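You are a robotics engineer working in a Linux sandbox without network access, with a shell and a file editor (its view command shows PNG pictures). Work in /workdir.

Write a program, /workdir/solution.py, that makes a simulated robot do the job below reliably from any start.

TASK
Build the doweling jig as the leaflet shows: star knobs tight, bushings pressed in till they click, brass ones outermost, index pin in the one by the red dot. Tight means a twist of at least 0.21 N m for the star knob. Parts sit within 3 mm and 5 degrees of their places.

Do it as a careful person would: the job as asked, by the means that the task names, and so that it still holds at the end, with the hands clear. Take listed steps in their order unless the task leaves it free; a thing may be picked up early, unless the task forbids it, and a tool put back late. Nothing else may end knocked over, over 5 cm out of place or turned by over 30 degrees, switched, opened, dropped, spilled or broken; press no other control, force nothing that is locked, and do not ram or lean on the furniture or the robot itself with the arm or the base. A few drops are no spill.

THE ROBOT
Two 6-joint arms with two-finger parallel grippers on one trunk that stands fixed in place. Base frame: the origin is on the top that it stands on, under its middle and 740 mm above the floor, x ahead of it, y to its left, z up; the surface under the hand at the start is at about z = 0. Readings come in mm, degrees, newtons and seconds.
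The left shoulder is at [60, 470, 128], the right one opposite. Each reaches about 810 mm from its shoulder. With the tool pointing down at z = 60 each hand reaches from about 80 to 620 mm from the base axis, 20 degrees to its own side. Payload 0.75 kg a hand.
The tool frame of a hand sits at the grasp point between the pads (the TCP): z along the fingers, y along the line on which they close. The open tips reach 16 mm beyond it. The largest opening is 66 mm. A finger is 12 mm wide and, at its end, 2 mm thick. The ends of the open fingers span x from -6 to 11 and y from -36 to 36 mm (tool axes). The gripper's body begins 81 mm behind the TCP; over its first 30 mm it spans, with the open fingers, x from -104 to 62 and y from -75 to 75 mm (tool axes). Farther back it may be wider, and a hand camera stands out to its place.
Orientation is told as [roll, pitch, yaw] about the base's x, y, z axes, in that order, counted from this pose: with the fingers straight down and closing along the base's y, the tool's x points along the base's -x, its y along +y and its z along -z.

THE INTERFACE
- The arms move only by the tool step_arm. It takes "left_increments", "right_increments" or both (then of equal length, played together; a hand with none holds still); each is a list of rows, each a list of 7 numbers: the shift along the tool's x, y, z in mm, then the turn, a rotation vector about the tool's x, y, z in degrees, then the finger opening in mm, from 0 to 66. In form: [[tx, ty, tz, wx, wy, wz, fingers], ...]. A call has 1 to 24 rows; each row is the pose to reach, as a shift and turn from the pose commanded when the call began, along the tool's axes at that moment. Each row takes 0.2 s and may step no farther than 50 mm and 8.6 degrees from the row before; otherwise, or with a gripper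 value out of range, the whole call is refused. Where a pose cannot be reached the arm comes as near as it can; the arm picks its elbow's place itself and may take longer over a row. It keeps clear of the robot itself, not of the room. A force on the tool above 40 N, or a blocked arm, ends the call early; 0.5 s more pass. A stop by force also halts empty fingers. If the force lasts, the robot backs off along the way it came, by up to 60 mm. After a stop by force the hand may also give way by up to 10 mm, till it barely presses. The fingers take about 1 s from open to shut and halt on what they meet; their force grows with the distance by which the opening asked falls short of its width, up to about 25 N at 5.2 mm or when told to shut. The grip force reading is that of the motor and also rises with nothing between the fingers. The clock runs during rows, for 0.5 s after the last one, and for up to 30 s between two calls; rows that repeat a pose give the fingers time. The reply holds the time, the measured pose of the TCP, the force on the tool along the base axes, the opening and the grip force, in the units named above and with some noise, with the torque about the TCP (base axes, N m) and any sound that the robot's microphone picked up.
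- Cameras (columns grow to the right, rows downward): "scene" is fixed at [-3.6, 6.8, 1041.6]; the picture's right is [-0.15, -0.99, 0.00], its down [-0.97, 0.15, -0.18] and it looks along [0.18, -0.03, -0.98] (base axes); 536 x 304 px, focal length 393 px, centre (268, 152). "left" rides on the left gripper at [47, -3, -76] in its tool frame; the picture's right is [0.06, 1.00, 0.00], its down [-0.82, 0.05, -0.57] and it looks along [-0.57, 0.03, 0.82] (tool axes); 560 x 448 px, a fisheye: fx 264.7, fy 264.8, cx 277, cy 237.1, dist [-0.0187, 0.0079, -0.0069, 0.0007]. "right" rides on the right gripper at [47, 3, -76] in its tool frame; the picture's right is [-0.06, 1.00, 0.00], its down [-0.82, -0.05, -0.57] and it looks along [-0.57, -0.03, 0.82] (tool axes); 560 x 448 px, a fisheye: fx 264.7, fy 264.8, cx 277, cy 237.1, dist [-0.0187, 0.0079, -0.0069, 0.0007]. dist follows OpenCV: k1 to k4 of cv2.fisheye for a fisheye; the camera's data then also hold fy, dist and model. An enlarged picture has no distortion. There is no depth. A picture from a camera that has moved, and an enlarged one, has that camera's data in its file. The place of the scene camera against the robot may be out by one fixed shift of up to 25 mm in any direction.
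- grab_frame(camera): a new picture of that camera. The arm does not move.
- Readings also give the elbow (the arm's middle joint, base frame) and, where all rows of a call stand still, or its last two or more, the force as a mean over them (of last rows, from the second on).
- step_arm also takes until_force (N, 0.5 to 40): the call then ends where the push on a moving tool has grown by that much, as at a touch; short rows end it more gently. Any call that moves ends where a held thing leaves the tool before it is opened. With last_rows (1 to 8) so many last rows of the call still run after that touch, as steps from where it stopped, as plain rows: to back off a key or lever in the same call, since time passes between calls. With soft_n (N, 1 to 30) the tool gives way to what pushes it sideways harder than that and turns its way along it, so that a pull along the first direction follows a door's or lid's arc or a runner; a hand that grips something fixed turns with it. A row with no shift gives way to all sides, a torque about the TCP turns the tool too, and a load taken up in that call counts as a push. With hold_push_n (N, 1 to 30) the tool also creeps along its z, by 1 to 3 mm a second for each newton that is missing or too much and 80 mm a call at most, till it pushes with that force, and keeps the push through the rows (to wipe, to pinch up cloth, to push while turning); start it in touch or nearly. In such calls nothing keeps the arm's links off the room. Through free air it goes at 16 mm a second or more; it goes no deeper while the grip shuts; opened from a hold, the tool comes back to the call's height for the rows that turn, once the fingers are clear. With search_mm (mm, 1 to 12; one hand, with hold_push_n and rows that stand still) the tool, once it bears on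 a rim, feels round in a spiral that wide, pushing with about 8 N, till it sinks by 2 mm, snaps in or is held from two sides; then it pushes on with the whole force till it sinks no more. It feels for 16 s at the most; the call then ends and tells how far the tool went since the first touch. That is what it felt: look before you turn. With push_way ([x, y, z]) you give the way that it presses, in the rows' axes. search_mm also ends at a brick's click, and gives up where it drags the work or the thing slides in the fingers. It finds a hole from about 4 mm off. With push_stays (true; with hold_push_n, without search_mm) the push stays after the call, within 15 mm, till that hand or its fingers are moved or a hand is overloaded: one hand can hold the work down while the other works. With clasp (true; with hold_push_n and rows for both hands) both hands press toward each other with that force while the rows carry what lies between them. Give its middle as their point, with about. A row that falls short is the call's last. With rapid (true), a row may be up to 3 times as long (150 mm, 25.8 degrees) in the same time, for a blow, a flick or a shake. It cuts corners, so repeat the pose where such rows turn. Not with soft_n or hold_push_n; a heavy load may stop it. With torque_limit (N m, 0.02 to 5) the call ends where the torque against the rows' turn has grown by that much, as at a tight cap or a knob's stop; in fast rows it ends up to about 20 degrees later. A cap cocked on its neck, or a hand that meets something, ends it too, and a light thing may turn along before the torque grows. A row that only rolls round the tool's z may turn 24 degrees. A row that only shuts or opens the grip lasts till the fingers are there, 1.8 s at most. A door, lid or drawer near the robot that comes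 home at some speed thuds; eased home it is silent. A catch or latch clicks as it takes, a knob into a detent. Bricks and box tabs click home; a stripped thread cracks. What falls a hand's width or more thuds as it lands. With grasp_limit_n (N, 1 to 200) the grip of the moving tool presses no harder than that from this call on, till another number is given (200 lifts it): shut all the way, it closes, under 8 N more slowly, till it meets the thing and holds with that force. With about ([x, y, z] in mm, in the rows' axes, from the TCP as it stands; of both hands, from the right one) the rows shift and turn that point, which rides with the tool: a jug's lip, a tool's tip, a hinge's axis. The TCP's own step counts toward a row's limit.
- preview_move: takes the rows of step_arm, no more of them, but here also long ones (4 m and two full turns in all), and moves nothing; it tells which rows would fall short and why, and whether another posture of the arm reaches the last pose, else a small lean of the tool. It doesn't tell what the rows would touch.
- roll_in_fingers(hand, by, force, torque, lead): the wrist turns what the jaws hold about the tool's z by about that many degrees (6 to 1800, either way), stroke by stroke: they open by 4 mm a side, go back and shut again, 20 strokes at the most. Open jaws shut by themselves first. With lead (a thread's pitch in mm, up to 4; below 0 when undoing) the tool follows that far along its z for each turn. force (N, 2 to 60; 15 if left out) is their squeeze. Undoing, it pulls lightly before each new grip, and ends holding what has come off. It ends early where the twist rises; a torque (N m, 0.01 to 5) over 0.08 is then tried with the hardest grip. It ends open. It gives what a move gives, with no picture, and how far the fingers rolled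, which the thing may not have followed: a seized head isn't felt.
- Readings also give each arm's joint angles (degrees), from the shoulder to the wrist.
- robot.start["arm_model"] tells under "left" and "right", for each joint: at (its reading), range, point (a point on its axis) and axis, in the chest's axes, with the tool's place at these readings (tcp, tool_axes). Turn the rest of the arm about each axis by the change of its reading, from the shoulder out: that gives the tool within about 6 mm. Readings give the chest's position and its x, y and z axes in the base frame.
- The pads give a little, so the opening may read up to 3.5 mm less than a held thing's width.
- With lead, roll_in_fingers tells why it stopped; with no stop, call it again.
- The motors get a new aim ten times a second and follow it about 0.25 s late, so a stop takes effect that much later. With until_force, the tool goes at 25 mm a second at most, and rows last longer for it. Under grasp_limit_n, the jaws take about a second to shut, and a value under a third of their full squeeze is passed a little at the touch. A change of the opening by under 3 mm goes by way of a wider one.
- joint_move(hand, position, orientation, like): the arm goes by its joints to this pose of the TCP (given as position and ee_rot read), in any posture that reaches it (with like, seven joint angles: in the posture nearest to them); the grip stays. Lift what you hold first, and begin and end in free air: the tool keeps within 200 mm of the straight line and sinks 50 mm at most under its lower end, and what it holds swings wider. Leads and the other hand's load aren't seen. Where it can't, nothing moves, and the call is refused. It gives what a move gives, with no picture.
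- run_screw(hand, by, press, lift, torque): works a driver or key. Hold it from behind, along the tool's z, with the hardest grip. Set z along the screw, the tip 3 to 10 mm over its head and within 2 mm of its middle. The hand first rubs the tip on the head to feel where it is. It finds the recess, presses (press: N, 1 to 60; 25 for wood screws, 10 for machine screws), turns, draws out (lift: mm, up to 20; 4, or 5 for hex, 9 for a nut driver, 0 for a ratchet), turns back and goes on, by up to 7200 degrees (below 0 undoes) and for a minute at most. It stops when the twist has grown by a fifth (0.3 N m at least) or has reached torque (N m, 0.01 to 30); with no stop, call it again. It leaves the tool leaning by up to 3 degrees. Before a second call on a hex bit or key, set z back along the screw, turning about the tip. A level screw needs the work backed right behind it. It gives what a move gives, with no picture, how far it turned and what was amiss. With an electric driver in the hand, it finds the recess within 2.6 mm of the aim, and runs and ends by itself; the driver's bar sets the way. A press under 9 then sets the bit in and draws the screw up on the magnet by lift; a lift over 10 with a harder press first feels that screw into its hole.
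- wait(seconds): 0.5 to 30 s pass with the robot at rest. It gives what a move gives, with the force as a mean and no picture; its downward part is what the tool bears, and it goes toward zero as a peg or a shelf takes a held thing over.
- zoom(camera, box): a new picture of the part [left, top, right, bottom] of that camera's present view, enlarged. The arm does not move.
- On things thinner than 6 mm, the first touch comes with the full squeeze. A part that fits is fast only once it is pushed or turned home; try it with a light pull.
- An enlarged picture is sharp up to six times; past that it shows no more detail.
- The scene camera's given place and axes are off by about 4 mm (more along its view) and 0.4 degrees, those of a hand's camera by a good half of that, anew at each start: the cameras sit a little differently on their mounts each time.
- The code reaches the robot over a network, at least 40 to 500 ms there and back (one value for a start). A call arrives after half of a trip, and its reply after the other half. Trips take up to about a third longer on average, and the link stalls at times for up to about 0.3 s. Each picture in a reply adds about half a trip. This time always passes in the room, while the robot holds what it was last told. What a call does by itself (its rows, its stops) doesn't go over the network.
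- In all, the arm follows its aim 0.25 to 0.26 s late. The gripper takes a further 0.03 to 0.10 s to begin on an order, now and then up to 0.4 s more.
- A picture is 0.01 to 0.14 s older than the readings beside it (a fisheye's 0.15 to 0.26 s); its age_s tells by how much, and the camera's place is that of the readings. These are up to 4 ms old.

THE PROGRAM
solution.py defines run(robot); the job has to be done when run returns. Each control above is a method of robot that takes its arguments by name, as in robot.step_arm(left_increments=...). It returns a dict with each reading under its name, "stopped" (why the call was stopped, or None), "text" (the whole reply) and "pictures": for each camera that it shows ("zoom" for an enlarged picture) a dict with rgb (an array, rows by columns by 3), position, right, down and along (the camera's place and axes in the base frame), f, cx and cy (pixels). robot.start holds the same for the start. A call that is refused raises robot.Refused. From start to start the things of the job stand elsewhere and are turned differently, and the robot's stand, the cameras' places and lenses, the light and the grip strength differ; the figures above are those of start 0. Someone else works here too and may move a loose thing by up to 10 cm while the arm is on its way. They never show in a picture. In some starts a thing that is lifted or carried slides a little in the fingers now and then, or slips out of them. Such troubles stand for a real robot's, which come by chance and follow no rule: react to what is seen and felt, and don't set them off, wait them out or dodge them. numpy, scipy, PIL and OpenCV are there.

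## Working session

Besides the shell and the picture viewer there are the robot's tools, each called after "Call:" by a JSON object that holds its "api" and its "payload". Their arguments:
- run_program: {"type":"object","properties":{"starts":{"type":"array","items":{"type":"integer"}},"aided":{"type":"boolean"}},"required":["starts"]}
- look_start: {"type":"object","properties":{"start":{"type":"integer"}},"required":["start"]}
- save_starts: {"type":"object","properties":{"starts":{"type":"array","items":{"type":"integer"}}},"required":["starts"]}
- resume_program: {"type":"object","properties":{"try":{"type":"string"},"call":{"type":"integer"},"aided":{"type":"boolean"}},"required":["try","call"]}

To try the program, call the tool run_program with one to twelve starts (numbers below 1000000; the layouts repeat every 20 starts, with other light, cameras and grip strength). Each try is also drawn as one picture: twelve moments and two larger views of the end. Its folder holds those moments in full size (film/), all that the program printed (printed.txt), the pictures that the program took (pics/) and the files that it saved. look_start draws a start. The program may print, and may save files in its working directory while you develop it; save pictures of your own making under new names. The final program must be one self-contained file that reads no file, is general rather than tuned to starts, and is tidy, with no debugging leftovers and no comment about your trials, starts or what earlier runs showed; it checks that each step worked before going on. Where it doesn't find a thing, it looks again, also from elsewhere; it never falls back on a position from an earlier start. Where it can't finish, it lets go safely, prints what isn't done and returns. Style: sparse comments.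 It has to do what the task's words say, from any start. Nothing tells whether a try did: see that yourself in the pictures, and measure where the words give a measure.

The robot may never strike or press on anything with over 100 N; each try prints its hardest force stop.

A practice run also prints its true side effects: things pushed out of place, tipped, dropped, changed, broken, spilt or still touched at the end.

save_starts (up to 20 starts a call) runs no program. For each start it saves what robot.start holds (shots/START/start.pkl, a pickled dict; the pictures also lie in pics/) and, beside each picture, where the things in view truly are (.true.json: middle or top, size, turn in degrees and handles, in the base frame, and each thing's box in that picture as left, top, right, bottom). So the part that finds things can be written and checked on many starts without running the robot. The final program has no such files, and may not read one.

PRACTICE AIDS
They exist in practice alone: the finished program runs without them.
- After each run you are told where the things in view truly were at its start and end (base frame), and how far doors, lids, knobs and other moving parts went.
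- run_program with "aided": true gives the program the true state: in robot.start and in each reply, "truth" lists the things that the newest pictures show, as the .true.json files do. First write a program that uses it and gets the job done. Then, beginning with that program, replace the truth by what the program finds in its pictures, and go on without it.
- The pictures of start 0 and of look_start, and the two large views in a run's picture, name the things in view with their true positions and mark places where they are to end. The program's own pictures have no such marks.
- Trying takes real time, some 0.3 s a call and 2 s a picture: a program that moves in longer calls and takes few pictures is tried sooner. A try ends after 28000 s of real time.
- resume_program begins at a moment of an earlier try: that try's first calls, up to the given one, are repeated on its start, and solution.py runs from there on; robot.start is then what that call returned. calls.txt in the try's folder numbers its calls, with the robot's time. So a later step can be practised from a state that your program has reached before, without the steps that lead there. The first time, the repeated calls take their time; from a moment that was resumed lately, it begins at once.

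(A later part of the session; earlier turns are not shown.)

```bash
cd /workdir && cat src/a_geom.py src/b_shapes.py src/c_view.py
```

```text
"""Builds the doweling jig: plate, washers, star knobs, bushings, index pin."""
from dataclasses import dataclass
from itertools import pairwise, product

import cv2
import numpy as np
from scipy import ndimage
from scipy.spatial.transform import Rotation

UP = np.array([0.0, 0.0, 1.0])
TOOL_DOWN = np.diag([-1.0, 1.0, -1.0])
DEG = np.pi / 180


# ---------------------------------------------------------------- poses

def pose(p=(0, 0, 0), R=None):
    T = np.eye(4)
    T[:3, 3] = p
    if R is not None:
        T[:3, :3] = R
    return T


def inv(T):
    return pose(-T[:3, :3].T @ T[:3, 3], T[:3, :3].T)


def apply(T, X):
    return np.asarray(X, float) @ T[:3, :3].T + T[:3, 3]


def turn(v):
    return cv2.Rodrigues(np.asarray(v, float))[0]


def turn_of(R):
    return Rotation.from_matrix(R).as_rotvec()


def yawed(deg):
    return turn([0, 0, deg * DEG])


def yaw_of(T):
    return np.arctan2(T[1, 0], T[0, 0]) / DEG


def tilt_of(T):
    return np.arccos(np.clip(T[2, 2], -1, 1)) / DEG


def flat(x, y, z, yaw=0.0):
    return pose([x, y, z], yawed(yaw))


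def raised(T, mm):
    return pose([0, 0, mm]) @ T


def nudge(d):
    return pose(d[:3], turn(d[3:]))


def gap(A, B):
    """The shift and turn that lead from A to B, in A's axes."""
    D = inv(A) @ B
    return np.r_[D[:3, 3], turn_of(D[:3, :3])]


def wrap(deg, period=360):
    return (deg + period / 2) % period - period / 2


def unit(v):
    v = np.asarray(v, float)
    return v / np.maximum(np.linalg.norm(v, axis=-1, keepdims=True), 1e-12)


def skew(v):
    return np.array([[0, -v[2], v[1]], [v[2], 0, -v[0]], [-v[1], v[0], 0.0]])


def align(a, b):
    """The least turn that takes direction a to direction b."""
    axis = np.cross(unit(a), unit(b))
    return turn(unit(axis) * np.arctan2(np.linalg.norm(axis), unit(a) @ unit(b)))


def apart(A, B):
    return np.linalg.norm((A - B)[:2, 3])


def lack(value, least):
    return np.maximum(least - np.asarray(value), 0)


def ball(p, r):
    return np.asarray(p) + r * np.vstack([np.eye(3), -np.eye(3)])


# ---------------------------------------------------------------- shapes

class Shape:
    """Edges to look for and solids that hide them or stand in the way, in a part's own frame."""

    def __init__(self):
        self.lines, self.loops, self.barrels = [], [], []
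        self.boxes, self.drums = [], []

    def solid(self, lo, hi, at=np.eye(4)):
        self.boxes.append((np.array(lo, float), np.array(hi, float), inv(at)))
        return self

    def box(self, lx, ly, z0, z1):
        corners = [(-lx / 2, -ly / 2), (lx / 2, -ly / 2), (lx / 2, ly / 2), (-lx / 2, ly / 2)]
        for a, b in zip(corners, corners[1:] + corners[:1]):
            self.lines += [((*a, z1), (*b, z1)), ((*a, z0), (*b, z0)), ((*a, z0), (*a, z1))]
        return self.solid((*corners[0], z0), (*corners[2], z1))

    def drum(self, x, y, r, z0, z1):
        self.drums.append((np.array([x, y], float), r, z0, z1))
        return self

    def rim(self, x, y, z, r, lobes=0.0, smooth=False):
        """A level ring; a smooth one shows only where it is the outline."""
        self.loops.append((np.array([x, y, z], float), r, lobes, smooth))
        return self

    def lathe(self, x, y, profile, smooth=()):
        """A turned part, given as (radius, height) from its foot up."""
        for r, z in profile:
            self.rim(x, y, z, r, smooth=z in smooth)
        for (r0, z0), (r1, z1) in zip(profile, profile[1:]):
            if z1 > z0:
                self.drum(x, y, min(r0, r1), z0, z1)
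            if r0 == r1:
                self.barrels.append((np.array([x, y], float), r0, z0, z1))
        return self

    def edges(self, eye, step):
        """Points and tangents about `step` mm apart, as seen from `eye`."""
        lines = list(self.lines)
        for c, r, z0, z1 in self.barrels:
            d = eye[:2] - c
            if np.linalg.norm(d) > r > step / 5:
                half = np.arccos(r / np.linalg.norm(d))
                for a in np.arctan2(d[1], d[0]) + np.array([-half, half]):
                    p = c + r * np.array([np.cos(a), np.sin(a)])
                    lines.append(((*p, z0), (*p, z1)))
        X, T = [np.zeros((0, 3))], [np.zeros((0, 3))]
        for a, b in lines:
            a, b = np.array(a, float), np.array(b, float)
            n = max(1, int(np.linalg.norm(b - a) / step))
            X.append(a + (np.arange(n)[:, None] + 0.5) / n * (b - a))
            T.append(np.tile(unit(b - a), (n, 1)))
        for c, r, lobes, smooth in self.loops:
            a = np.linspace(0, 2 * np.pi, max(int(14 * min(r / step, 1)), int(2 * np.pi * r / step)), endpoint=False)
            a = a[:len(a) * (len(a) > 5)]
            if smooth:
                a = a[np.c_[np.cos(a), np.sin(a)] @ (eye - c)[:2] < r]
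            out, along = np.c_[np.cos(a), np.sin(a), 0 * a], np.c_[-np.sin(a), np.cos(a), 0 * a]
            radius = (r + lobes * np.cos(6 * a))[:, None]
            X.append(c + radius * out)
            T.append(unit(radius * along - (6 * lobes * np.sin(6 * a))[:, None] * out))
        return np.vstack(X), np.vstack(T)

    def cloud(self):
        """Points that mark out the shape."""
        rims = [c + r * yawed(a)[0] for c, r, _, _ in self.loops for a in range(0, 360, 60 if r > 7 else 120)]
        feet = [(*c, z0) for c, _, z0, _ in self.drums]
        edges = [p for a, b in self.lines for p in np.linspace(a, b, int(np.linalg.norm(np.subtract(a, b)) / 22) + 1)]
        return np.array(rims + feet + edges)

    def hides(self, eye, X, slack=0.15):
        """Which of the points X lie behind this shape's solids."""
        d = X - eye + 1e-9
        hidden = np.zeros(len(X), bool)
        for lo, hi, T in self.boxes:
            t0, t1 = ((side - apply(T, eye)) / (d @ T[:3, :3].T) for side in (lo + slack, hi - slack))
            enter, leave = np.minimum(t0, t1).max(1), np.maximum(t0, t1).min(1)
            hidden |= (enter < leave) & (enter < 1) & (leave > 0)
        for c, r, z0, z1 in self.drums:
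            o = eye[:2] - c
            a, b = (d[:, :2] ** 2).sum(1), d[:, :2] @ o
            root = np.sqrt(np.maximum(b * b - a * (o @ o - (r - slack) ** 2), 0))
            t0, t1 = (z0 + slack - eye[2]) / d[:, 2], (z1 - slack - eye[2]) / d[:, 2]
            enter = np.maximum((-b - root) / a, np.minimum(t0, t1))
            leave = np.minimum((-b + root) / a, np.maximum(t0, t1))
            hidden |= (enter < leave) & (enter < 1) & (leave > 0)
        return hidden

    def distance(self, X):
        """How far the points X lie outside the solids."""
        beyond = [np.maximum(lo - apply(T, X), apply(T, X) - hi) for lo, hi, T in self.boxes]
        beyond += [np.stack([np.linalg.norm(X[..., :2] - c, axis=-1) - r,
                             np.maximum(z0 - X[..., 2], X[..., 2] - z1)], -1) for c, r, z0, z1 in self.drums]
        return np.min([np.linalg.norm(np.maximum(b, 0), axis=-1) + np.minimum(b.max(-1), 0) for b in beyond], 0)


# A part's frame sits in the middle of its top face (the fence's: of its wood).
FENCE_H, STUD_H, STUD_X = 30.0, 22.5, 108.0
PLATE_H, STUD_Y, SEAT_Y, DOT_X = 12.0, 11.0, -16.5, -100.0
STEEL_X, BRASS_X = (-16.0, 16.0, -48.0, 48.0), (80.0, -80.0)
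HEAD_H, PIN_HEAD_H, PITCH = 9.0, 18.0, 1.25
PEGS_X, PEG_TOP = (-25.0, 25.0), 26.0
POCKETS = list(product((-75.0, -25.0, 25.0, 75.0), (-26.0, 26.0)))
TIP_Z, TIP_X, OPEN = 16.0, (9.1, -0.9), 66.0


@dataclass(eq=False)
class Kind:
    """A sort of part. It looks the same every `period` degrees (0: round), is gripped `depth` below its top,
    has to be drawn `draw` out of its store and meets its seat `entry` above its final place."""
    name: str
    shape: Shape
    height: float
    period: float = 0.0
    width: float = 0.0
    depth: float = 0.0
    draw: float = 8.0
    entry: float = 0.0
    offset: float = 3.5
    sunk: float = 0.0

    @property
    def opening(self):
        return min(1.3 * self.width + 6, OPEN)

    @property
    def big(self):
        return self.period >= 180

    def clearance(self, grip):
        """How far above its seat the part has to stay for the fingertips to keep off what lies below."""
        tips = apply(inv(grip), [(x, 0, TIP_Z) for x in TIP_X])
        return lack(tips[:, 2].min() + self.height - self.sunk, 1.5)

    def grip(self, lean):
        """The part's pose between fingers that lean by so many degrees against its axis."""
        pad = min(self.depth / 2, 4)
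        return pose([self.offset, 0, TIP_Z - pad], turn([0, lean * DEG, 0]) @ TOOL_DOWN) @ pose([0, 0, self.depth - pad])


def fence_shape():
    shape = Shape().box(259.8, 35.8, 1 - FENCE_H, 0)
    for x in (-STUD_X, STUD_X):
        shape.lathe(x, 0, [(3.95, 0), (3.95, STUD_H - 1), (3.05, STUD_H)])
    return shape


def plate_shape():
    shape = Shape().box(260, 58, -PLATE_H, 0).rim(DOT_X, SEAT_Y, 0, 5)
    for x in (-STUD_X, STUD_X):
        shape.rim(x, STUD_Y, 0, 4.3)
    for x in STEEL_X + BRASS_X:
        shape.rim(x, SEAT_Y, 0, 6.1)
    return shape


def knob_shape():
    shape = Shape().rim(0, 0, 0, 14.22, 1.08).rim(0, 0, -1.5, 15.92, 1.17, True).rim(0, 0, -11.4, 15.92, 1.17)
    return shape.drum(0, 0, 14.7, -11.4, -1.5).drum(0, 0, 13.2, -11.4, 0).drum(0, 0, 9, -24, -11.4)


def bushing_shape():
    profile = [(5.3, -21), (6, -20), (6, -HEAD_H), (8.5, -HEAD_H), (8.5, -0.8), (7.7, 0)]
    return Shape().lathe(0, 0, profile).rim(0, 0, 0, 5.0)


def pin_shape():
    profile = [(2.9, -47), (3.95, -46.2), (3.95, -PIN_HEAD_H), (7.5, 1 - PIN_HEAD_H), (7.5, -2.1), (6, 0)]
    return Shape().lathe(0, 0, profile, smooth=[-2.1])


def washer_shape():
    return Shape().lathe(0, 0, [(12.1, -3.7), (12.1, -0.4), (11.7, 0)], smooth=[-0.4]).rim(0, 0, 0, 4.4)


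FENCE = Kind("fence", fence_shape(), FENCE_H, 180, width=36, depth=20)
PLATE = Kind("plate", plate_shape(), PLATE_H, 360, width=58, depth=10, draw=25, entry=STUD_H)
WASHER = Kind("washer", washer_shape(), 4, width=24, depth=5, entry=STUD_H - PLATE_H)
KNOB = Kind("star knob", knob_shape(), 24, 60, width=30, depth=16, entry=STUD_H - PLATE_H - 4, offset=0)
BUSHING = Kind("bushing", bushing_shape(), 21, width=17, depth=7, draw=17, entry=PLATE_H, sunk=PLATE_H)
PIN = Kind("index pin", pin_shape(), 47, width=15, depth=13, draw=36, entry=29)
BLOCK = Kind("bushing block", Shape().box(200, 100, -35.5, 0), 36, 180)
STAND = Kind("washer stand", Shape().box(90, 40, -10, 0), 10, 180)

# The leaflet leans back from its frame, which sits in the middle of its front edge.
SLOPE = pose(R=turn([0, 22 * DEG, 0]))
LEAFLET = Shape().solid((0, -210, 0), (60, 210, 286), SLOPE).solid((110, -210, 0), (193, 210, 120))
POLE = Shape().drum(0, 0, 48, 0, 55).drum(-4, 0, 36, 0, 115).solid((-90, -20, 110), (10, 20, 420))
ARM_BASE = Shape().drum(0, 0, 108, 0, 22).drum(0, 0, 68, 0, 150).solid((-200, -60, 0), (0, 60, 60))


def finger_lines(opening, side):
    """The outline of a fingertip as its own hand's camera sees it: flank, end, inner edge."""
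    y = side * opening / 2
    front, back = np.array([TIP_X[0], y, TIP_Z]), np.array([TIP_X[1], y, TIP_Z])
    heel = front + [0, side * 1.9, 0]
    flank, inner = np.array([0.197, side * 0.444, -1]), np.array([-0.349, side * 0.097, -1])
    return [(heel + 22 * flank, heel + 1.5 * flank), (front - [0.7, 0, 0], back + [0.7, 0, 0]),
            (back + 1.5 * inner, back + 35 * inner)]


def finger_shape(opening):
    shape = Shape()
    shape.lines = finger_lines(opening, -1) + finger_lines(opening, 1)
    return shape


def behind_fingers(eye, X, opening):
    """Which points, in the tool's frame, the fingers cover."""
    rays = unit(X - eye)
    hidden = np.zeros(len(X), bool)
    for side in (-1, 1):
        inside = np.array([3, side * (opening / 2 + 3), 0]) - eye
        normals = [unit(np.cross(a - eye, b - eye)) for a, b in finger_lines(opening, side)]
        flank, end, inner = (rays @ normal * np.sign(inside @ normal) > -0.006 for normal in normals)
        hidden |= (flank | (rays @ [-0.82, 0, -0.57] > 0.02)) & end & inner
    return hidden


def hand_cloud(opening):
    """Points on the fingers and on the gripper's body, in the tool's frame."""
    fingers = [(x, side * y, TIP_Z - s) for s in (0, 6, 13, 22, 34, 50, 70) for side in (-1, 1)
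               for x in np.linspace(TIP_X[1] - 0.35 * min(s, 50), TIP_X[0] + 0.2 * s, 3)
               for y in (opening / 2, opening / 2 + 2 + 0.45 * min(s, 60))]
    body = [(x, y, z) for x in np.linspace(-104, 62, 8) for y in np.linspace(-75, 75, 7) for z in (-81, -125)
            if x in (-104, 62) or abs(y) == 75]
    wrist = [(x, y, z) for x in (-45, 45) for y in (-45, 45) for z in (-170, -220)]
    return np.array(fingers + body + wrist + [(60, 0, -70)])


# ---------------------------------------------------------------- pictures

class View:
    """One picture with its lens."""

    def __init__(self, picture):
        self.rgb = np.ascontiguousarray(picture["rgb"], dtype=np.uint8)
        self.h, self.w = self.rgb.shape[:2]
        U, _, Vt = np.linalg.svd(np.column_stack([picture[k] for k in ("right", "down", "along")]))
        self.stated = pose(picture["position"], U @ Vt)
        self.f = np.array([picture["f"], picture.get("fy", picture["f"])], float)
        self.c = np.array([picture["cx"], picture["cy"]], float) - 0.5
        self.dist = picture["dist"] if picture.get("model") == "fisheye" else None
        self.tones = np.sqrt(self.rgb.astype(np.float32) + 8)
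        self._maps = None
        self.arm, self.q, self.opening, self.white = None, None, 0.0, np.ones(3)

    def bend(self, angle):
        a2, k = angle * angle, self.dist
        return 1 + a2 * (k[0] + a2 * (k[1] + a2 * (k[2] + a2 * k[3])))

    def project(self, X):
        if self.dist is None:
            return X[..., :2] / np.maximum(X[..., 2:], 1e-3) * self.f + self.c
        r = np.maximum(np.hypot(X[..., 0], X[..., 1]), 1e-9)
        angle = np.minimum(np.arctan2(r, X[..., 2]), 1.5)
        return X[..., :2] * (angle * self.bend(angle) / r)[..., None] * self.f + self.c

    def rays(self, uv):
        m = (np.asarray(uv, float) - self.c) / self.f
        if self.dist is None:
            return unit(np.concatenate([m, np.ones_like(m[..., :1])], -1))
        r = np.maximum(np.linalg.norm(m, axis=-1), 1e-9)
        angle = r
        for _ in range(6):
            angle = r / self.bend(angle)
        return np.concatenate([m * (np.sin(angle) / r)[..., None], np.cos(angle)[..., None]], -1)

    def shows(self, uv, margin=4):
        inside = (uv > margin).all(-1) & (uv < [self.w - 1 - margin, self.h - 1 - margin]).all(-1)
        if self.dist is not None:
            inside &= np.linalg.norm(uv - self.c, axis=-1) < 1.02 * self.f[0]
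        return inside

    def sample(self, image, uv):
        uv = uv.astype(np.float32)
        return cv2.remap(image, uv[..., 0], uv[..., 1], cv2.INTER_LINEAR, borderMode=cv2.BORDER_REPLICATE)

    def colours(self):
        """Brightness, yellowness and redness, with the camera's cast taken out."""
        rgb = cv2.GaussianBlur(self.rgb.astype(np.float32), (0, 0), 0.8)
        burnt = np.clip((rgb.min(2, keepdims=True) - 215) / 35, 0, 1)
        r, g, b = np.moveaxis(rgb / self.white ** (1 - burnt), 2, 0).astype(np.float32)
        yellow = (g - b) / (g + b + 20)
        return (r + g + b) / 3, yellow, (r - g) / (r + g + 20) - np.maximum(yellow, 0)

    def edge_maps(self):
        """How surely each pixel lies on a sharp edge, for eight directions of its normal."""
        if self._maps is None:
            fine, soft = (cv2.GaussianBlur(self.tones, (0, 0), s) for s in (0.9, 3.5))
            gx, gy = (cv2.Sobel(fine - 0.7 * soft, cv2.CV_32F, *d, scale=1 / 8) for d in ((1, 0), (0, 1)))
            xx, xy, yy = (gx * gx).sum(2), (gx * gy).sum(2), (gy * gy).sum(2)
            size = np.sqrt(xx + yy)
            normal = np.arctan2(2 * xy, xx - yy)
            strength = size * size / (size * size + (2.5 * np.median(size) + 0.03) ** 2)
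            strength *= size > 0.75 * cv2.dilate(size, np.ones((3, 3), np.uint8))
            self._maps = np.stack([strength * np.maximum(np.cos(normal - k * np.pi / 4), 0) ** 2
                                   for k in range(8)]).astype(np.float32)
        return self._maps

    def nearest_edges(self, uv, normal, reach):
        """Offset, contrast and polarity of the best edge within `reach` pixels along each normal."""
        s = np.arange(-reach - 2, reach + 2.01, 0.5)
        along = normal[:, ::-1] * [-1, 1]
        grid = uv[:, None] + s[None, :, None] * normal[:, None]
        profile = sum(self.sample(self.tones, grid + k * along[:, None]) for k in (-1.2, 0, 1.2)) / 3
        slope = 2 * ndimage.gaussian_filter1d(profile, 1.4, axis=1, order=1, mode="nearest")
        size = np.linalg.norm(slope, axis=2)
        peak = (size[:, 1:-1] >= size[:, :-2]) & (size[:, 1:-1] > size[:, 2:]) & (abs(s[1:-1]) <= reach)
        merit = peak * size[:, 1:-1] / (size[:, 1:-1] + 0.5) * np.exp(-0.5 * (s[1:-1] / reach) ** 2)
        i, k = np.arange(len(uv)), merit.argmax(1) + 1
        a, b, c = size[i, k - 1], size[i, k], size[i, k + 1]
        offset = s[k] + 0.25 * np.clip((a - c) / np.minimum(a - 2 * b + c, -1e-9), -2, 2)
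        return offset, b * (merit.max(1) > 0), np.sign(slope[i, k].sum(1))


class Outline:
    """A shape's visible edges in one view, for a guess of its pose in the camera's frame."""

    def __init__(self, view, shape, T, hidden, spacing=7.0):
        eye = inv(T)[:3, 3]
        X, along = shape.edges(eye, max(spacing * np.linalg.norm(eye) / view.f[0], 0.4))
        inside = apply(T, X)
        keep = (inside[:, 2] > 10) & view.shows(view.project(inside)) & ~shape.hides(eye, X) & ~hidden(inside)
        keep &= np.linalg.norm(np.cross(unit(X - eye), along), axis=1) > 0.15
        self.X, inside = X[keep], inside[keep]
        self.uv = view.project(inside)
        t = unit(view.project(apply(T, self.X + 0.05 * along[keep])) - self.uv)
        self.normal = t[:, ::-1] * [1, -1]
        steps = np.diag([1e-2] * 3 + [1e-4] * 3)
        self.flow = np.stack([(view.project(apply(T @ nudge(d), self.X)) - self.uv) / d.sum() for d in steps], -1)
        self.J = np.einsum("ni,nij->nj", self.normal, self.flow)
        # The few points on a bar's ends count as much as the many on its sides.
        across = unit(self.J[:, :2])
        share = ((across @ np.linalg.inv(across.T @ across + 5 * np.eye(2))) * across).sum(1) + 1e-9
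        self.share = share / max(share.sum(), 1e-9)


def likely_poses(view, outline, T, cov, count):
    """Tries the outline at all places that `cov` allows and gives the best few."""
    pick = np.searchsorted(np.cumsum(outline.share), (np.arange(110) + 0.5) / 110)
    uv, normal, flow = outline.uv[pick], outline.normal[pick], outline.flow[pick]
    root = np.linalg.cholesky(cov + 1e-12 * np.eye(6))
    _, sizes, modes = np.linalg.svd((flow @ root).reshape(-1, 6) / np.sqrt(len(uv)), full_matrices=False)
    cell, nodes = 1.0, np.zeros((1, 0))
    while np.prod(np.maximum(5 * sizes / cell, 1)) > 40000:
        cell *= 1.08
    for size in np.maximum(sizes, 1e-6):
        steps = np.arange(-int(3.4 * size / cell), 3.4 * size / cell) * cell / size
        nodes = np.c_[np.repeat(nodes, len(steps), 0), np.tile(steps, len(nodes))]
        nodes = nodes[(nodes ** 2).sum(1) < 12]
    moves = nodes @ modes @ root.T
    blot = np.ones((2 * int(cell * 0.65) + 1,) * 2, np.uint8)
    maps = np.stack([cv2.dilate(m, blot) for m in view.edge_maps()])
    maps -= maps.mean(0) * 0.8
    maps[:, [0, -1]] = maps[:, :, [0, -1]] = 0.1
    way = np.rint(np.arctan2(normal[:, 1], normal[:, 0]) / (np.pi / 8)).astype(int) % 8
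    u = np.clip(np.rint(uv[:, 0] + moves @ flow[:, 0].T), 0, view.w - 1).astype(np.int32)
    v = np.clip(np.rint(uv[:, 1] + moves @ flow[:, 1].T), 0, view.h - 1).astype(np.int32)
    score = maps[way, v, u].mean(1) - 0.004 * (nodes ** 2).sum(1)
    poses, least = [], score.max() - 0.12
    while len(poses) < count and score.max() > least:
        poses.append(T @ nudge(moves[score.argmax()]))
        score[np.linalg.norm((nodes - nodes[score.argmax()]) * sizes, axis=1) < 1.5 * cell + 0.8] = -9
    return poses, max(2.5, 1.6 * cell)


class Fit:
    """A shape pulled onto the picture's edges, held back by what was known of its pose."""

    def __init__(self, view, shape, T, prior, cov, hidden, reach, expected):
        self.T, self.quality, self.count, self.surprise, self.merit = T, 0.0, 0, 0.0, 0.0
        hold = np.zeros((7, 7))
        hold[:6, :6] = np.linalg.inv(cov + 1e-12 * np.eye(6))
        hold[6, 6] = 1 / 0.25 ** 2
        for reach in [r for r in reach * 0.65 ** np.arange(8) if r > 2] + [2.0, 2.0]:
            outline = Outline(view, shape, self.T, hidden)
            if len(outline.uv) < 12:
                return
            offset, contrast, polarity = view.nearest_edges(outline.uv, outline.normal, reach)
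            # The seventh unknown is how far glare moves all edges toward their dark side.
            J = np.c_[outline.J, polarity]
            trust = np.clip((contrast - 0.05) / 0.3, 0, 1) * min(1, 60 / len(J)) / 0.4 ** 2
            back, d = np.r_[gap(self.T, prior), 0], np.zeros(7)
            for k in range(8):
                weight = trust / (1 + ((offset - J @ d) / max(0.6 * reach * 0.75 ** k, 0.7)) ** 2) ** 2
                H, b = J.T @ (weight[:, None] * J), J.T @ (weight * offset)
                d = np.linalg.solve(H + hold, b + hold @ back)
            self.T = self.T @ nudge(d[:6])
        b, glare = b - H[:, :6] @ d[:6], H[6, 6] + hold[6, 6]
        self.H = H[:6, :6] - np.outer(H[:6, 6], H[6, :6]) / glare
        self.b = b[:6] - H[:6, 6] * b[6] / glare
        self.X, self.count = outline.X, len(J)
        self.met = (abs(offset - J @ d) < 0.9) * np.clip((contrast - 0.05) / 0.15, 0, 1)
        self.quality = self.met @ outline.share
        back = gap(self.T, prior)
        self.surprise = back @ hold[:6, :6] @ back
        self.merit = self.quality * min(1, self.count / expected) ** 0.5 - 0.003 * self.surprise

    def bears_out(self, least):
        return self.quality >= least and self.surprise < 30


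def best_fit(view, shape, T, cov, hidden, spread=None):
    outline = Outline(view, shape, T, hidden)
    if len(outline.uv) < 12:
        return None
    poses, reach = likely_poses(view, outline, T, cov if spread is None else spread, 5)
    fits = [Fit(view, shape, start, T, cov, hidden, reach, len(outline.uv)) for start in poses]
    return max(fits, key=lambda fit: fit.merit)
```

```bash
cd /workdir && cat src/d_belief.py src/e_arm.py src/f_cell.py
```

```text
# ---------------------------------------------------------------- what is known

SLOTS = 25


def doubt(mm, deg):
    return np.diag(np.r_[np.broadcast_to(mm, 3), np.broadcast_to(deg, 3) * DEG] ** 2)


def adjoint(T):
    A = np.zeros((6, 6))
    A[:3, :3] = A[3:, 3:] = T[:3, :3]
    A[:3, 3:] = skew(T[:3, 3]) @ T[:3, :3]
    return A


class Frame:
    """A pose, with how it depends on the unknowns."""

    def __init__(self, T, J=None):
        self.T, self.J = T, np.zeros((6, 6 * SLOTS)) if J is None else J

    def __matmul__(self, other):
        other = other if isinstance(other, Frame) else Frame(other)
        return Frame(self.T @ other.T, adjoint(inv(other.T)) @ self.J + other.J)

    def inverse(self):
        return Frame(inv(self.T), -adjoint(self.T) @ self.J)


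class Belief:
    """One Kalman filter over the arms' errors and the parts' poses."""

    def __init__(self):
        self.value, self.rows = {}, {}
        self.P = np.zeros((6 * SLOTS, 6 * SLOTS))

    def pick(self, key):
        return np.eye(6, 6 * SLOTS, self.rows[key].start)

    def frame(self, key):
        return Frame(self.value[key], self.pick(key))

    def set(self, key, frame, noise):
        frame = frame if isinstance(frame, Frame) else Frame(frame)
        rows = self.rows.setdefault(key, slice(6 * len(self.rows), 6 * len(self.rows) + 6))
        cross = frame.J @ self.P
        self.P[rows], self.P[:, rows] = cross, cross.T
        self.P[rows, rows] = cross @ frame.J.T + noise
        self.value[key] = frame.T

    def loosen(self, key, noise):
        self.P[self.rows[key], self.rows[key]] += noise

    def fade(self, key, kept, noise):
        value = nudge(kept * gap(np.eye(4), self.value[key]))
        self.set(key, Frame(value, kept * self.pick(key)), (1 - kept * kept) * noise)

    def cov(self, frame):
        return frame.J @ self.P @ frame.J.T

    def observe(self, predict, T, H, b, noise):
        """Takes in a measured pose T with information H and gradient b."""
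        before, dx = dict(self.value), np.zeros(len(self.P))
        for _ in range(3):
            frame = predict()
            gain = self.P @ frame.J.T @ np.linalg.inv(np.eye(6) + H @ (self.cov(frame) + noise))
            dx = gain @ (b + H @ (gap(frame.T, T) + frame.J @ dx))
            for key, value in before.items():
                d = dx[self.rows[key]]
                self.value[key] = value + d if value.ndim == 1 else value @ nudge(d)
        self.P -= gain @ H @ frame.J @ self.P
        self.P = (self.P + self.P.T) / 2


class Part:
    """A thing whose pose is kept against what carries it: the table, a hand or another part."""

    def __init__(self, belief, kind, name):
        self.belief, self.kind, self.shape, self.name = belief, kind, kind.shape, name
        self.parent, self.known, self.last = None, False, None

    def frame(self):
        own = self.belief.frame(self)
        return self.parent.frame() @ own if self.parent else own

    @property
    def T(self):
        return self.frame().T

    @property
    def local(self):
        return self.belief.value[self]

    @property
    def root(self):
        """The part that has to move for this one to move."""
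        return self.parent.root if isinstance(self.parent, Part) else self

    @property
    def placed(self):
        return self.known and self.root.known

    def cloud(self):
        return apply(self.T, self.shape.cloud())

    def put(self, parent, T, noise):
        self.parent, self.known = parent, True
        self.belief.set(self, T, noise)

    def hand_to(self, parent, noise):
        self.put(parent, parent.frame().inverse() @ self.frame() if parent else self.frame(), noise)

    def turn(self, deg):
        """Names another of its like sides the front."""
        self.put(self.parent, self.belief.frame(self) @ flat(0, 0, 0, deg), 0)

    def lose(self):
        if self.known:
            self.last = self.T
            self.hand_to(None, doubt(1, 1))
        self.known = False

    def loosen(self, mm, deg):
        self.belief.loosen(self, doubt(mm, deg))

    def rests(self):
        """Takes in that the part stands upright on the table."""
        T = self.T
        level = pose([*T[:2, 3], self.kind.height], align(T[:3, 2], UP) @ T[:3, :3])
        H = np.diag([0, 0, 1 / 0.2 ** 2, 1 / (0.1 * DEG) ** 2, 1 / (0.1 * DEG) ** 2, 0])
        self.belief.observe(self.frame, level, H, np.zeros(6), 0)


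# ---------------------------------------------------------------- arms

JOINTS = [0, 1, 3, 4, 5, 6]
UPPER_ARM, FOREARM, HAND = 305.9, 300.0, 199.8
JOINT_STIFFNESS = np.array([8.0, 8.0, 8.0, 3.0, 3.0, 3.0]) / DEG
SCATTER = np.diag(np.array([0.18, 0.45, 0.4, 0.15, 0.27, 0.25]) * DEG) ** 2


class Trouble(Exception):
    """A step that did not go as it should."""


def facing(p, heading):
    return pose(p, yawed(heading) @ TOOL_DOWN)


def lean_and_heading(T):
    lean = align(-UP, T[:3, 2])
    return turn_of(lean), yaw_of(lean.T @ T[:3, :3] @ TOOL_DOWN)


class Arm:
    """One arm: where its tool truly is, and moves that allow for the joints' friction."""

    def __init__(self, cell, side):
        self.cell, self.belief, self.side = cell, cell.belief, side
        start = cell.robot.start
        model = start["arm_model"][side]
        chest = pose(start["chest position"], np.array(start["chest axes"]).T)
        self.zero = np.array(model["at"])[JOINTS] * DEG
        self.range = np.array(model["range"])[JOINTS] * DEG
        self.points = apply(chest, np.array(model["point"])[JOINTS])
        self.axes = unit(np.array(model["axis"])[JOINTS] @ chest[:3, :3].T)
        U, _, Vt = np.linalg.svd(np.array(model["tool_axes"]).T)
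        self.tip = chest @ pose(model["tcp"], U @ Vt)
        self.shoulder = self.points[1]
        self.fisheye = View(start["pictures"][side])
        self.mount = inv(self.stated(start)) @ self.fisheye.stated
        knuckles = np.vstack([self.fisheye.rgb[280:330, u:u + 40].reshape(-1, 3) for u in (20, 500)]).mean(0) + 1
        self.white = knuckles / knuckles.mean()
        self.belief.set((side, "base"), pose(self.shoulder), doubt([8, 6, 3], [0.4, 0.4, 0.01]))
        self.belief.set((side, "joints"), np.zeros(6), np.diag(np.array([1, 0.5, 0.5, 2.7, 2.7, 2.7]) * DEG) ** 2)
        self.belief.set((side, "mount"), self.mount, doubt([2, 2, 3], 0.3))
        self.belief.set((side, "flex"), np.eye(4), doubt(0.4, 0.08))
        self.q, self.asked, self.held, self.parked = self.zero, OPEN, None, False
        self.read(start)
        self.forget_command()

    def chain(self, q):
        """The tool's pose for these joint angles, and its Jacobian in the tool's axes."""
        T, points, axes = np.eye(4), [], []
        for p, a, angle in zip(self.points, self.axes, q - self.zero):
            points.append(apply(T, p))
            axes.append(T[:3, :3] @ a)
            R = turn(a * angle)
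            T = T @ pose(p - R @ p, R)
        T, axes = T @ self.tip, np.array(axes)
        return T, np.hstack([np.cross(axes, T[:3, 3] - points) @ T[:3, :3], axes @ T[:3, :3]]).T

    def solve(self, T, q):
        for _ in range(25):
            now, J = self.chain(q)
            step = np.linalg.solve(J, gap(now, T))
            q = q + step * min(1, 0.3 / max(abs(step).max(), 1e-9))
            if abs(step).max() < 1e-4:
                return q
        raise Trouble(f"the {self.side} arm cannot reach {T[:3, 3].round()}")

    def stated(self, reply):
        R = Rotation.from_euler("xyz", reply[self.side + "_ee_rot"], degrees=True).as_matrix()
        return pose(reply[self.side + "_position"], R @ TOOL_DOWN)

    def read(self, reply):
        stated = self.stated(reply)
        self.opening = reply[self.side + "_gripper_width"]
        self.force = np.array(reply[self.side + "_contact_force"])
        self.twist = abs(reply[self.side + "_moment"] @ stated[:3, 2])
        way = gap(self.chain(self.q)[0], stated)
        kept = np.exp(-np.linalg.norm(way[:3]) / 250 - np.linalg.norm(way[3:]) / (80 * DEG))
        self.belief.fade((self.side, "flex"), kept, doubt(0.4, 0.08))
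        self.belief.set((self.side, "noise"), np.eye(4), doubt(0.12, 0.05))
        self.q = self.solve(stated, np.array(reply[self.side + "_joint angles"])[JOINTS] * DEG)

    def frame(self, q=None):
        belief, side = self.belief, self.side
        T, J = self.chain((self.q if q is None else q) + belief.value[side, "joints"])
        links = Frame(pose(-self.shoulder) @ T, J @ belief.pick((side, "joints")))
        return belief.frame((side, "base")) @ links @ belief.frame((side, "flex")) @ belief.frame((side, "noise"))

    @property
    def T(self):
        return self.frame().T

    def camera(self, q=None):
        return self.frame(q) @ self.belief.frame((self.side, "mount"))

    def joints_for(self, T, near):
        value, side = self.belief.value, self.side
        links = pose(self.shoulder) @ inv(value[side, "base"]) @ T @ inv(value[side, "flex"])
        return self.solve(links, near + value[side, "joints"]) - value[side, "joints"]

    def dead_band(self, q):
        """The middle and half the width of the range in which each joint's command leaves it stuck."""
        reach = np.linalg.norm((self.chain(q)[0][:3, 3] - self.shoulder)[:2])
        load = reach / 500 * bool(self.held and self.held.kind.big)
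        low = -np.array([0.12, np.clip(reach / 232 - 0.12, 0.75, 2.3) + 0.4 * load, 0.92, 0.1, 0.14 + 0.15 * load, 0.17])
        high = np.array([0.12, -0.17 - 0.27 * load, -0.04, 0.1, 0.14 + 0.1 * load, 0.17])
        return (high + low) / 2 * DEG, (high - low) / 2 * DEG

    def forget_command(self):
        self.command = self.q + self.dead_band(self.q)[0]
        self.vague = np.diag(np.array([0.2, 0.4, 0.4, 0.2, 0.4, 1.0]) * DEG) ** 2

    def send(self, rows, command, options):
        """Rows count from the robot's last command, which is known only by how the joints followed."""
        reply = self.cell.call("step_arm", **{self.side + "_increments": np.array(rows).tolist()}, **options)
        (A, before), (B, after) = self.chain(self.command), self.chain(command)
        carry = np.linalg.solve(after, adjoint(inv(B) @ A) @ before)
        self.command, self.vague = command, carry @ self.vague @ carry.T + (0.01 * DEG) ** 2 * np.eye(6)
        if reply["stopped"] or "hold_push_n" in options:
            self.forget_command()
        return reply

    def bearing(self, p):
        return np.arctan2(p[1] - self.shoulder[1], p[0] - self.shoulder[0]) / DEG

    def roll(self, T):
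        return wrap(lean_and_heading(T)[1] - self.bearing(T[:3, 3]))

    def posture(self, T):
        """The elbow's place, the wrist's distance from the shoulder, and the wrist's bend and roll."""
        wrist = apply(T, [0, 0, -HAND]) - self.shoulder
        far = np.linalg.norm(wrist)
        rise = np.arcsin(wrist[2] / far) + np.arccos(min((UPPER_ARM ** 2 + far ** 2 - FOREARM ** 2) / (2 * UPPER_ARM * far), 1))
        elbow = UPPER_ARM * (np.cos(rise) * unit(wrist * [1, 1, 0]) + np.sin(rise) * UP)
        x, y, z = unit(wrist - elbow) @ T[:3, :3]
        return elbow + self.shoulder, far, np.arccos(z) / DEG, np.arctan2(y, -x) / DEG

    def slack(self, T):
        """How far the pose keeps from the limits of the arm, and the elbow from the wall."""
        elbow, far, bend, _ = self.posture(T)
        return min(596 - far, far - 150, 3 * (120 - bend), 3 * (bend - 15), elbow[1] - self.cell.wall - 62)

    def eased(self, T):
        """T, leant toward or away from the shoulder as far as these limits ask."""
        axis = np.cross(unit((T[:3, 3] - self.shoulder) * [1, 1, 0]), UP)
        leant = (pose(T[:3, 3], turn(axis * deg * DEG) @ T[:3, :3]) for deg in sorted(range(-45, 46), key=abs))
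        return next((other for other in leant if self.slack(other) >= 0), T)

    def line(self, A, B, step=15.0):
        """Poses from A to B that turn the way the wrist can."""
        a, b = (np.r_[T[:3, 3], lean_and_heading(T)[0] / DEG, self.bearing(T[:3, 3]) + self.roll(T)] for T in (A, B))
        n = int(max(np.linalg.norm((b - a)[:3]), 3 * np.linalg.norm((b - a)[3:])) / step) + 2
        return [pose(x[:3], turn(x[3:6] * DEG) @ yawed(x[6]) @ TOOL_DOWN) for x in np.linspace(a, b, n)]

    def play(self, joints, opening=None, then=None, push=0.0, touching=False, rest=1, **options):
        """One call through these joint angles, after which the fingers may go to `then`.
        `push` (N) bears down without bending the wrist away."""
        self.asked = self.asked if opening is None else opening
        joints, origin, rows, way = np.array([self.q, *joints]), inv(self.chain(self.command)[0]), [], np.zeros(6)
        for k, q in enumerate(joints[1:], 1):
            change = q - joints[k - 1]
            change = np.where(abs(change) > 0.04 * DEG, change, joints[-1] - joints[k - 1])
            way = np.where(abs(change) > 0.06 * DEG, np.sign(change), way)
            (T, J), (middle, half) = self.chain(q), self.dead_band(q)
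            bear = J[:3].T @ -T[2, :3] * push / 1000 / JOINT_STIFFNESS
            lag = middle + half * np.where(way, way, np.sign(bear) * (abs(bear) > 0.05 * DEG))
            step = gap(np.eye(4), origin @ self.chain(q + lag + bear)[0])
            rows.append([*step[:3], *step[3:] / DEG, self.asked])
        self.asked = self.asked if then is None else then
        reply = self.send(rows + [[*rows[-1][:6], self.asked]] * rest, q + lag + bear, options)
        moved = (way != 0) & (np.ptp(joints, axis=0) > 0.4 * DEG)
        if moved.any() and not (touching or push or reply["stopped"]):
            gain = self.vague[:, moved] @ np.linalg.inv((self.vague + SCATTER)[moved][:, moved])
            self.command = self.command + gain @ (self.q + lag - self.command)[moved]
            self.vague = self.vague - gain @ self.vague[moved]
        return reply

    def follow(self, path, pace=36.0, **options):
        """Along a path at `pace` mm a row at the most, easing in and out."""
        steps = np.array([gap(A, B) for A, B in zip(path, path[1:])])
        rows = np.maximum(np.linalg.norm(steps[:, :3], axis=1) / pace, np.linalg.norm(steps[:, 3:], axis=1) / (7 * DEG))
        marks = np.r_[0, np.cumsum(rows + 1e-9)]
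        calls = int(marks[-1] / 19.5) + 1
        for begin in np.arange(calls) * marks[-1] / calls:
            n = int(np.ceil(marks[-1] / calls + min(2, 2 * marks[-1])))
            speed = np.minimum(1, np.minimum(np.arange(1, n + 1), np.arange(n, 0, -1)) / 3)
            joints = [self.q]
            for x in np.interp(begin + np.cumsum(speed) / speed.sum() * marks[-1] / calls, marks, range(len(path))):
                i = min(int(x), len(steps) - 1)
                joints.append(self.joints_for(path[i] @ nudge(steps[i] * (x - i)), joints[-1]))
            reply = self.play(joints[1:], **options)
            if reply["stopped"]:
                raise Trouble(f"the {self.side} arm {reply['stopped']}")

    def go(self, T, pace=36.0, **options):
        self.follow(self.line(self.T, T), pace, **options)

    def rise(self, mm, pace=12.0, **options):
        self.go(self.eased(raised(self.T, mm)), pace, **options)

    def short_of(self, T, mm):
        """The pose from which the shoulder alone lowers the tool onto T."""
        axis = np.cross(UP, unit((T[:3, 3] - self.shoulder) * [1, 1, 0]))
        R = turn(-axis * mm / np.linalg.norm((T[:3, 3] - self.shoulder)[:2]))
        return pose(self.shoulder - R @ self.shoulder, R) @ T

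    def to_go(self, T, tip):
        """The turns of shoulder and wrist that bring a point of the tool to where it lies at T."""
        joints = [1, 3, 4, 5]
        J = (adjoint(pose(-np.asarray(tip, float))) @ self.chain(self.q)[1])[[0, 1, 2, 5]][:, joints]
        change = np.zeros(6)
        change[joints] = np.linalg.solve(J, gap(self.T @ pose(tip), T @ pose(tip))[[0, 1, 2, 5]])
        return change

    def aim(self, T, tip, mm=0.35, deg=3.0, tries=5):
        """Sets the wrist so that the shoulder alone leads to T. The joints stick, so small turns take a run-up."""
        for attempt in range(tries + 1):
            change = self.to_go(T, tip) * [0, 0, 0, 1, 1, 1]
            change *= abs(change) > np.r_[np.full(5, mm / (HAND + tip[2])), deg * DEG]
            if not change.any() or attempt == tries:
                return not change.any()
            back = np.sign(change) * np.maximum(0.7 * DEG - abs(change), 0)
            self.play([self.q - back] * 2 * bool(back.any()) + [self.q + (change - back) / 2, self.q + change])

    def dip(self, T, tip, **options):
        change = self.to_go(T, tip) * [0, 1, 0, 0, 0, 0]
        n = int(abs(change[1]) / (0.25 * DEG)) + 1
        return self.play([self.q + change * k / n for k in range(1, n + 1)][-20:], **options)

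    def wiggle(self, T, tip, mm, push):
        """Feels round T in a spiral, bearing down."""
        spiral = [pose(mm * min(k / 14, 1) * yawed(k * 45)[0]) @ T for k in range(1, 22)]
        self.play([self.q + self.to_go(step, tip) * [0, 0, 0, 1, 1, 1] for step in spiral + [T]], push=push)

    def spin(self, deg, rate=24.0, lead=0.0, then=None, **options):
        """Rolls the last joint alone, clockwise as seen from above."""
        rows = [[0, 0, lead * share, 0, 0, deg * share, self.asked]
                for share in np.linspace(0, 1, int(np.ceil(abs(deg) / rate)) + 1)[1:]]
        self.asked = self.asked if then is None else then
        command = self.command + np.eye(6)[5] * deg * DEG * self.chain(self.q)[1][5, 5]
        command = self.solve(self.chain(command)[0] @ pose([0, 0, lead]), command)
        return self.send(rows + rows[-1:] + [[*rows[-1][:6], self.asked]] * 2 * (then is not None), command, options)

    def fingers(self, opening):
        self.play([self.q], then=opening, rest=2)

    def grips(self, kind):
        return -3.5 < self.opening - kind.width < 4.5


# ---------------------------------------------------------------- the cell

NUDGED = doubt([4, 4, 0.05], [0.02, 0.02, 3])
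SLID = doubt([2.5, 0.4, 2.5], [1.5, 7, 3])
EXACT, FAIR, ROUGH = doubt(0.1, 0.03), doubt(0.5, 0.15), doubt(1.5, 0.4)


class Cell:
    """The robot, its cameras and the parts."""

    def __init__(self, robot):
        self.robot, self.belief, self.parts = robot, Belief(), []
        self.left, self.right = self.arms = [Arm(self, side) for side in ("left", "right")]
        self.fixtures = [(POLE, np.eye(4))] + [(ARM_BASE, flat(*arm.shoulder[:2], 0)) for arm in self.arms]
        self.wall, self.clicks = self.right.shoulder[1] - 85, 0

    def add(self, kind, name=None):
        self.parts.append(Part(self.belief, kind, name or kind.name))
        return self.parts[-1]

    def solids(self, skip=()):
        return self.fixtures + [(part.shape, part.T) for part in self.parts if part.placed and part not in skip]

    def call(self, name, **arguments):
        try:
            reply = getattr(self.robot, name)(**arguments)
        except self.robot.Refused as refusal:
            raise Trouble(f"{name} was refused: {refusal}") from refusal
        if "left_position" in reply:
            for arm in self.arms:
                arm.read(reply)
            heard = reply["text"].partition("heard:")[2].partition("\n")[0]
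            self.clicks += "snap" in heard or "click" in heard
        return reply

    def picture(self, arm, around=None):
        """A picture from a hand: the whole view, or one enlarged to hold these points."""
        if around is None:
            view = View(self.call("grab_frame", camera=arm.side)["pictures"][arm.side])
        else:
            lens = arm.fisheye
            uv = lens.project(apply(inv(arm.camera().T), around))
            half = np.clip(np.ptp(uv, axis=0).max() / 2 + 12, 48, 200)
            middle = np.clip((uv.min(0) + uv.max(0)) / 2, half, np.array([lens.w, lens.h]) - half)
            box = [int(x) for x in (*(middle - half), *(middle + half))]
            view = View(self.call("zoom", camera=arm.side, box=box)["pictures"]["zoom"])
        view.arm, view.q, view.white = arm, arm.q, arm.white
        view.opening = arm.opening + (1.5 if arm.held else 0)
        return view

    def screen(self, view, skip=(), slack=-0.3):
        """A test for points, in the camera's frame, that the fingers or other things cover."""
        camera, mount = view.arm.camera(view.q).T, self.belief.value[view.arm.side, "mount"]
        others = [(shape, inv(T) @ camera) for shape, T in self.solids(skip)]

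        def hidden(X):
            covered = behind_fingers(mount[:3, 3], apply(mount, X), view.opening)
            for shape, T in others:
                covered |= shape.hides(T[:3, 3], apply(T, X), slack)
            return covered
        return hidden

    def take_in(self, view, part, fit, noise=EXACT):
        self.belief.observe(lambda: view.arm.camera(view.q).inverse() @ part.frame(), fit.T, fit.H, fit.b, noise)

    def match(self, view, part, upset=None, least=0.5, noise=EXACT):
        """Refines a part's pose, allowing for an `upset` of it. False: it isn't there; None: it is out of view."""
        guess, hidden = view.arm.camera(view.q).inverse() @ part.frame(), self.screen(view, [part])
        cov = self.belief.cov(guess) + doubt(0.23, 0.04) + noise
        fit = best_fit(view, part.shape, guess.T, cov, hidden)
        if fit is None:
            return None
        if upset is not None and (fit.quality < 0.88 or fit.surprise > 15):
            moves = guess.J[:, self.belief.rows[part.root]]
            other = best_fit(view, part.shape, guess.T, cov + moves @ upset @ moves.T, hidden)
            if other.bears_out(least) and other.merit > fit.merit + 0.05:
                self.belief.loosen(part.root, upset)
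                fit = other
        if fit.bears_out(least):
            self.take_in(view, part, fit, noise)
        return fit.bears_out(least)

    def trial(self, view, kind, guess, noise, aimed=50.0, skip=()):
        """Fits a shape at a guessed frame whose bearing in this view is good to `aimed` mm."""
        seen = view.arm.camera(view.q).inverse() @ guess
        cov = self.belief.cov(seen) + noise
        ray, H = unit(inv(seen.T)[:3, 3]), np.zeros((6, 6))
        H[:3, :3] = (np.eye(3) - np.outer(ray, ray)) / aimed ** 2
        return best_fit(view, kind.shape, seen.T, cov, self.screen(view, skip), np.linalg.inv(np.linalg.inv(cov) + H))

    def find_fingers(self, view):
        """Learns from the fingertips how the camera sits on its hand."""
        def predict():
            return self.belief.frame((view.arm.side, "mount")).inverse()
        guess = predict()
        fit = best_fit(view, finger_shape(view.opening), guess.T, self.belief.cov(guess) + doubt(0.2, 0.05),
                       lambda X: np.zeros(len(X), bool))
        if fit is not None and fit.bears_out(0.5):
            self.belief.observe(predict, fit.T, fit.H, fit.b, doubt(0.25, 0.3))
```

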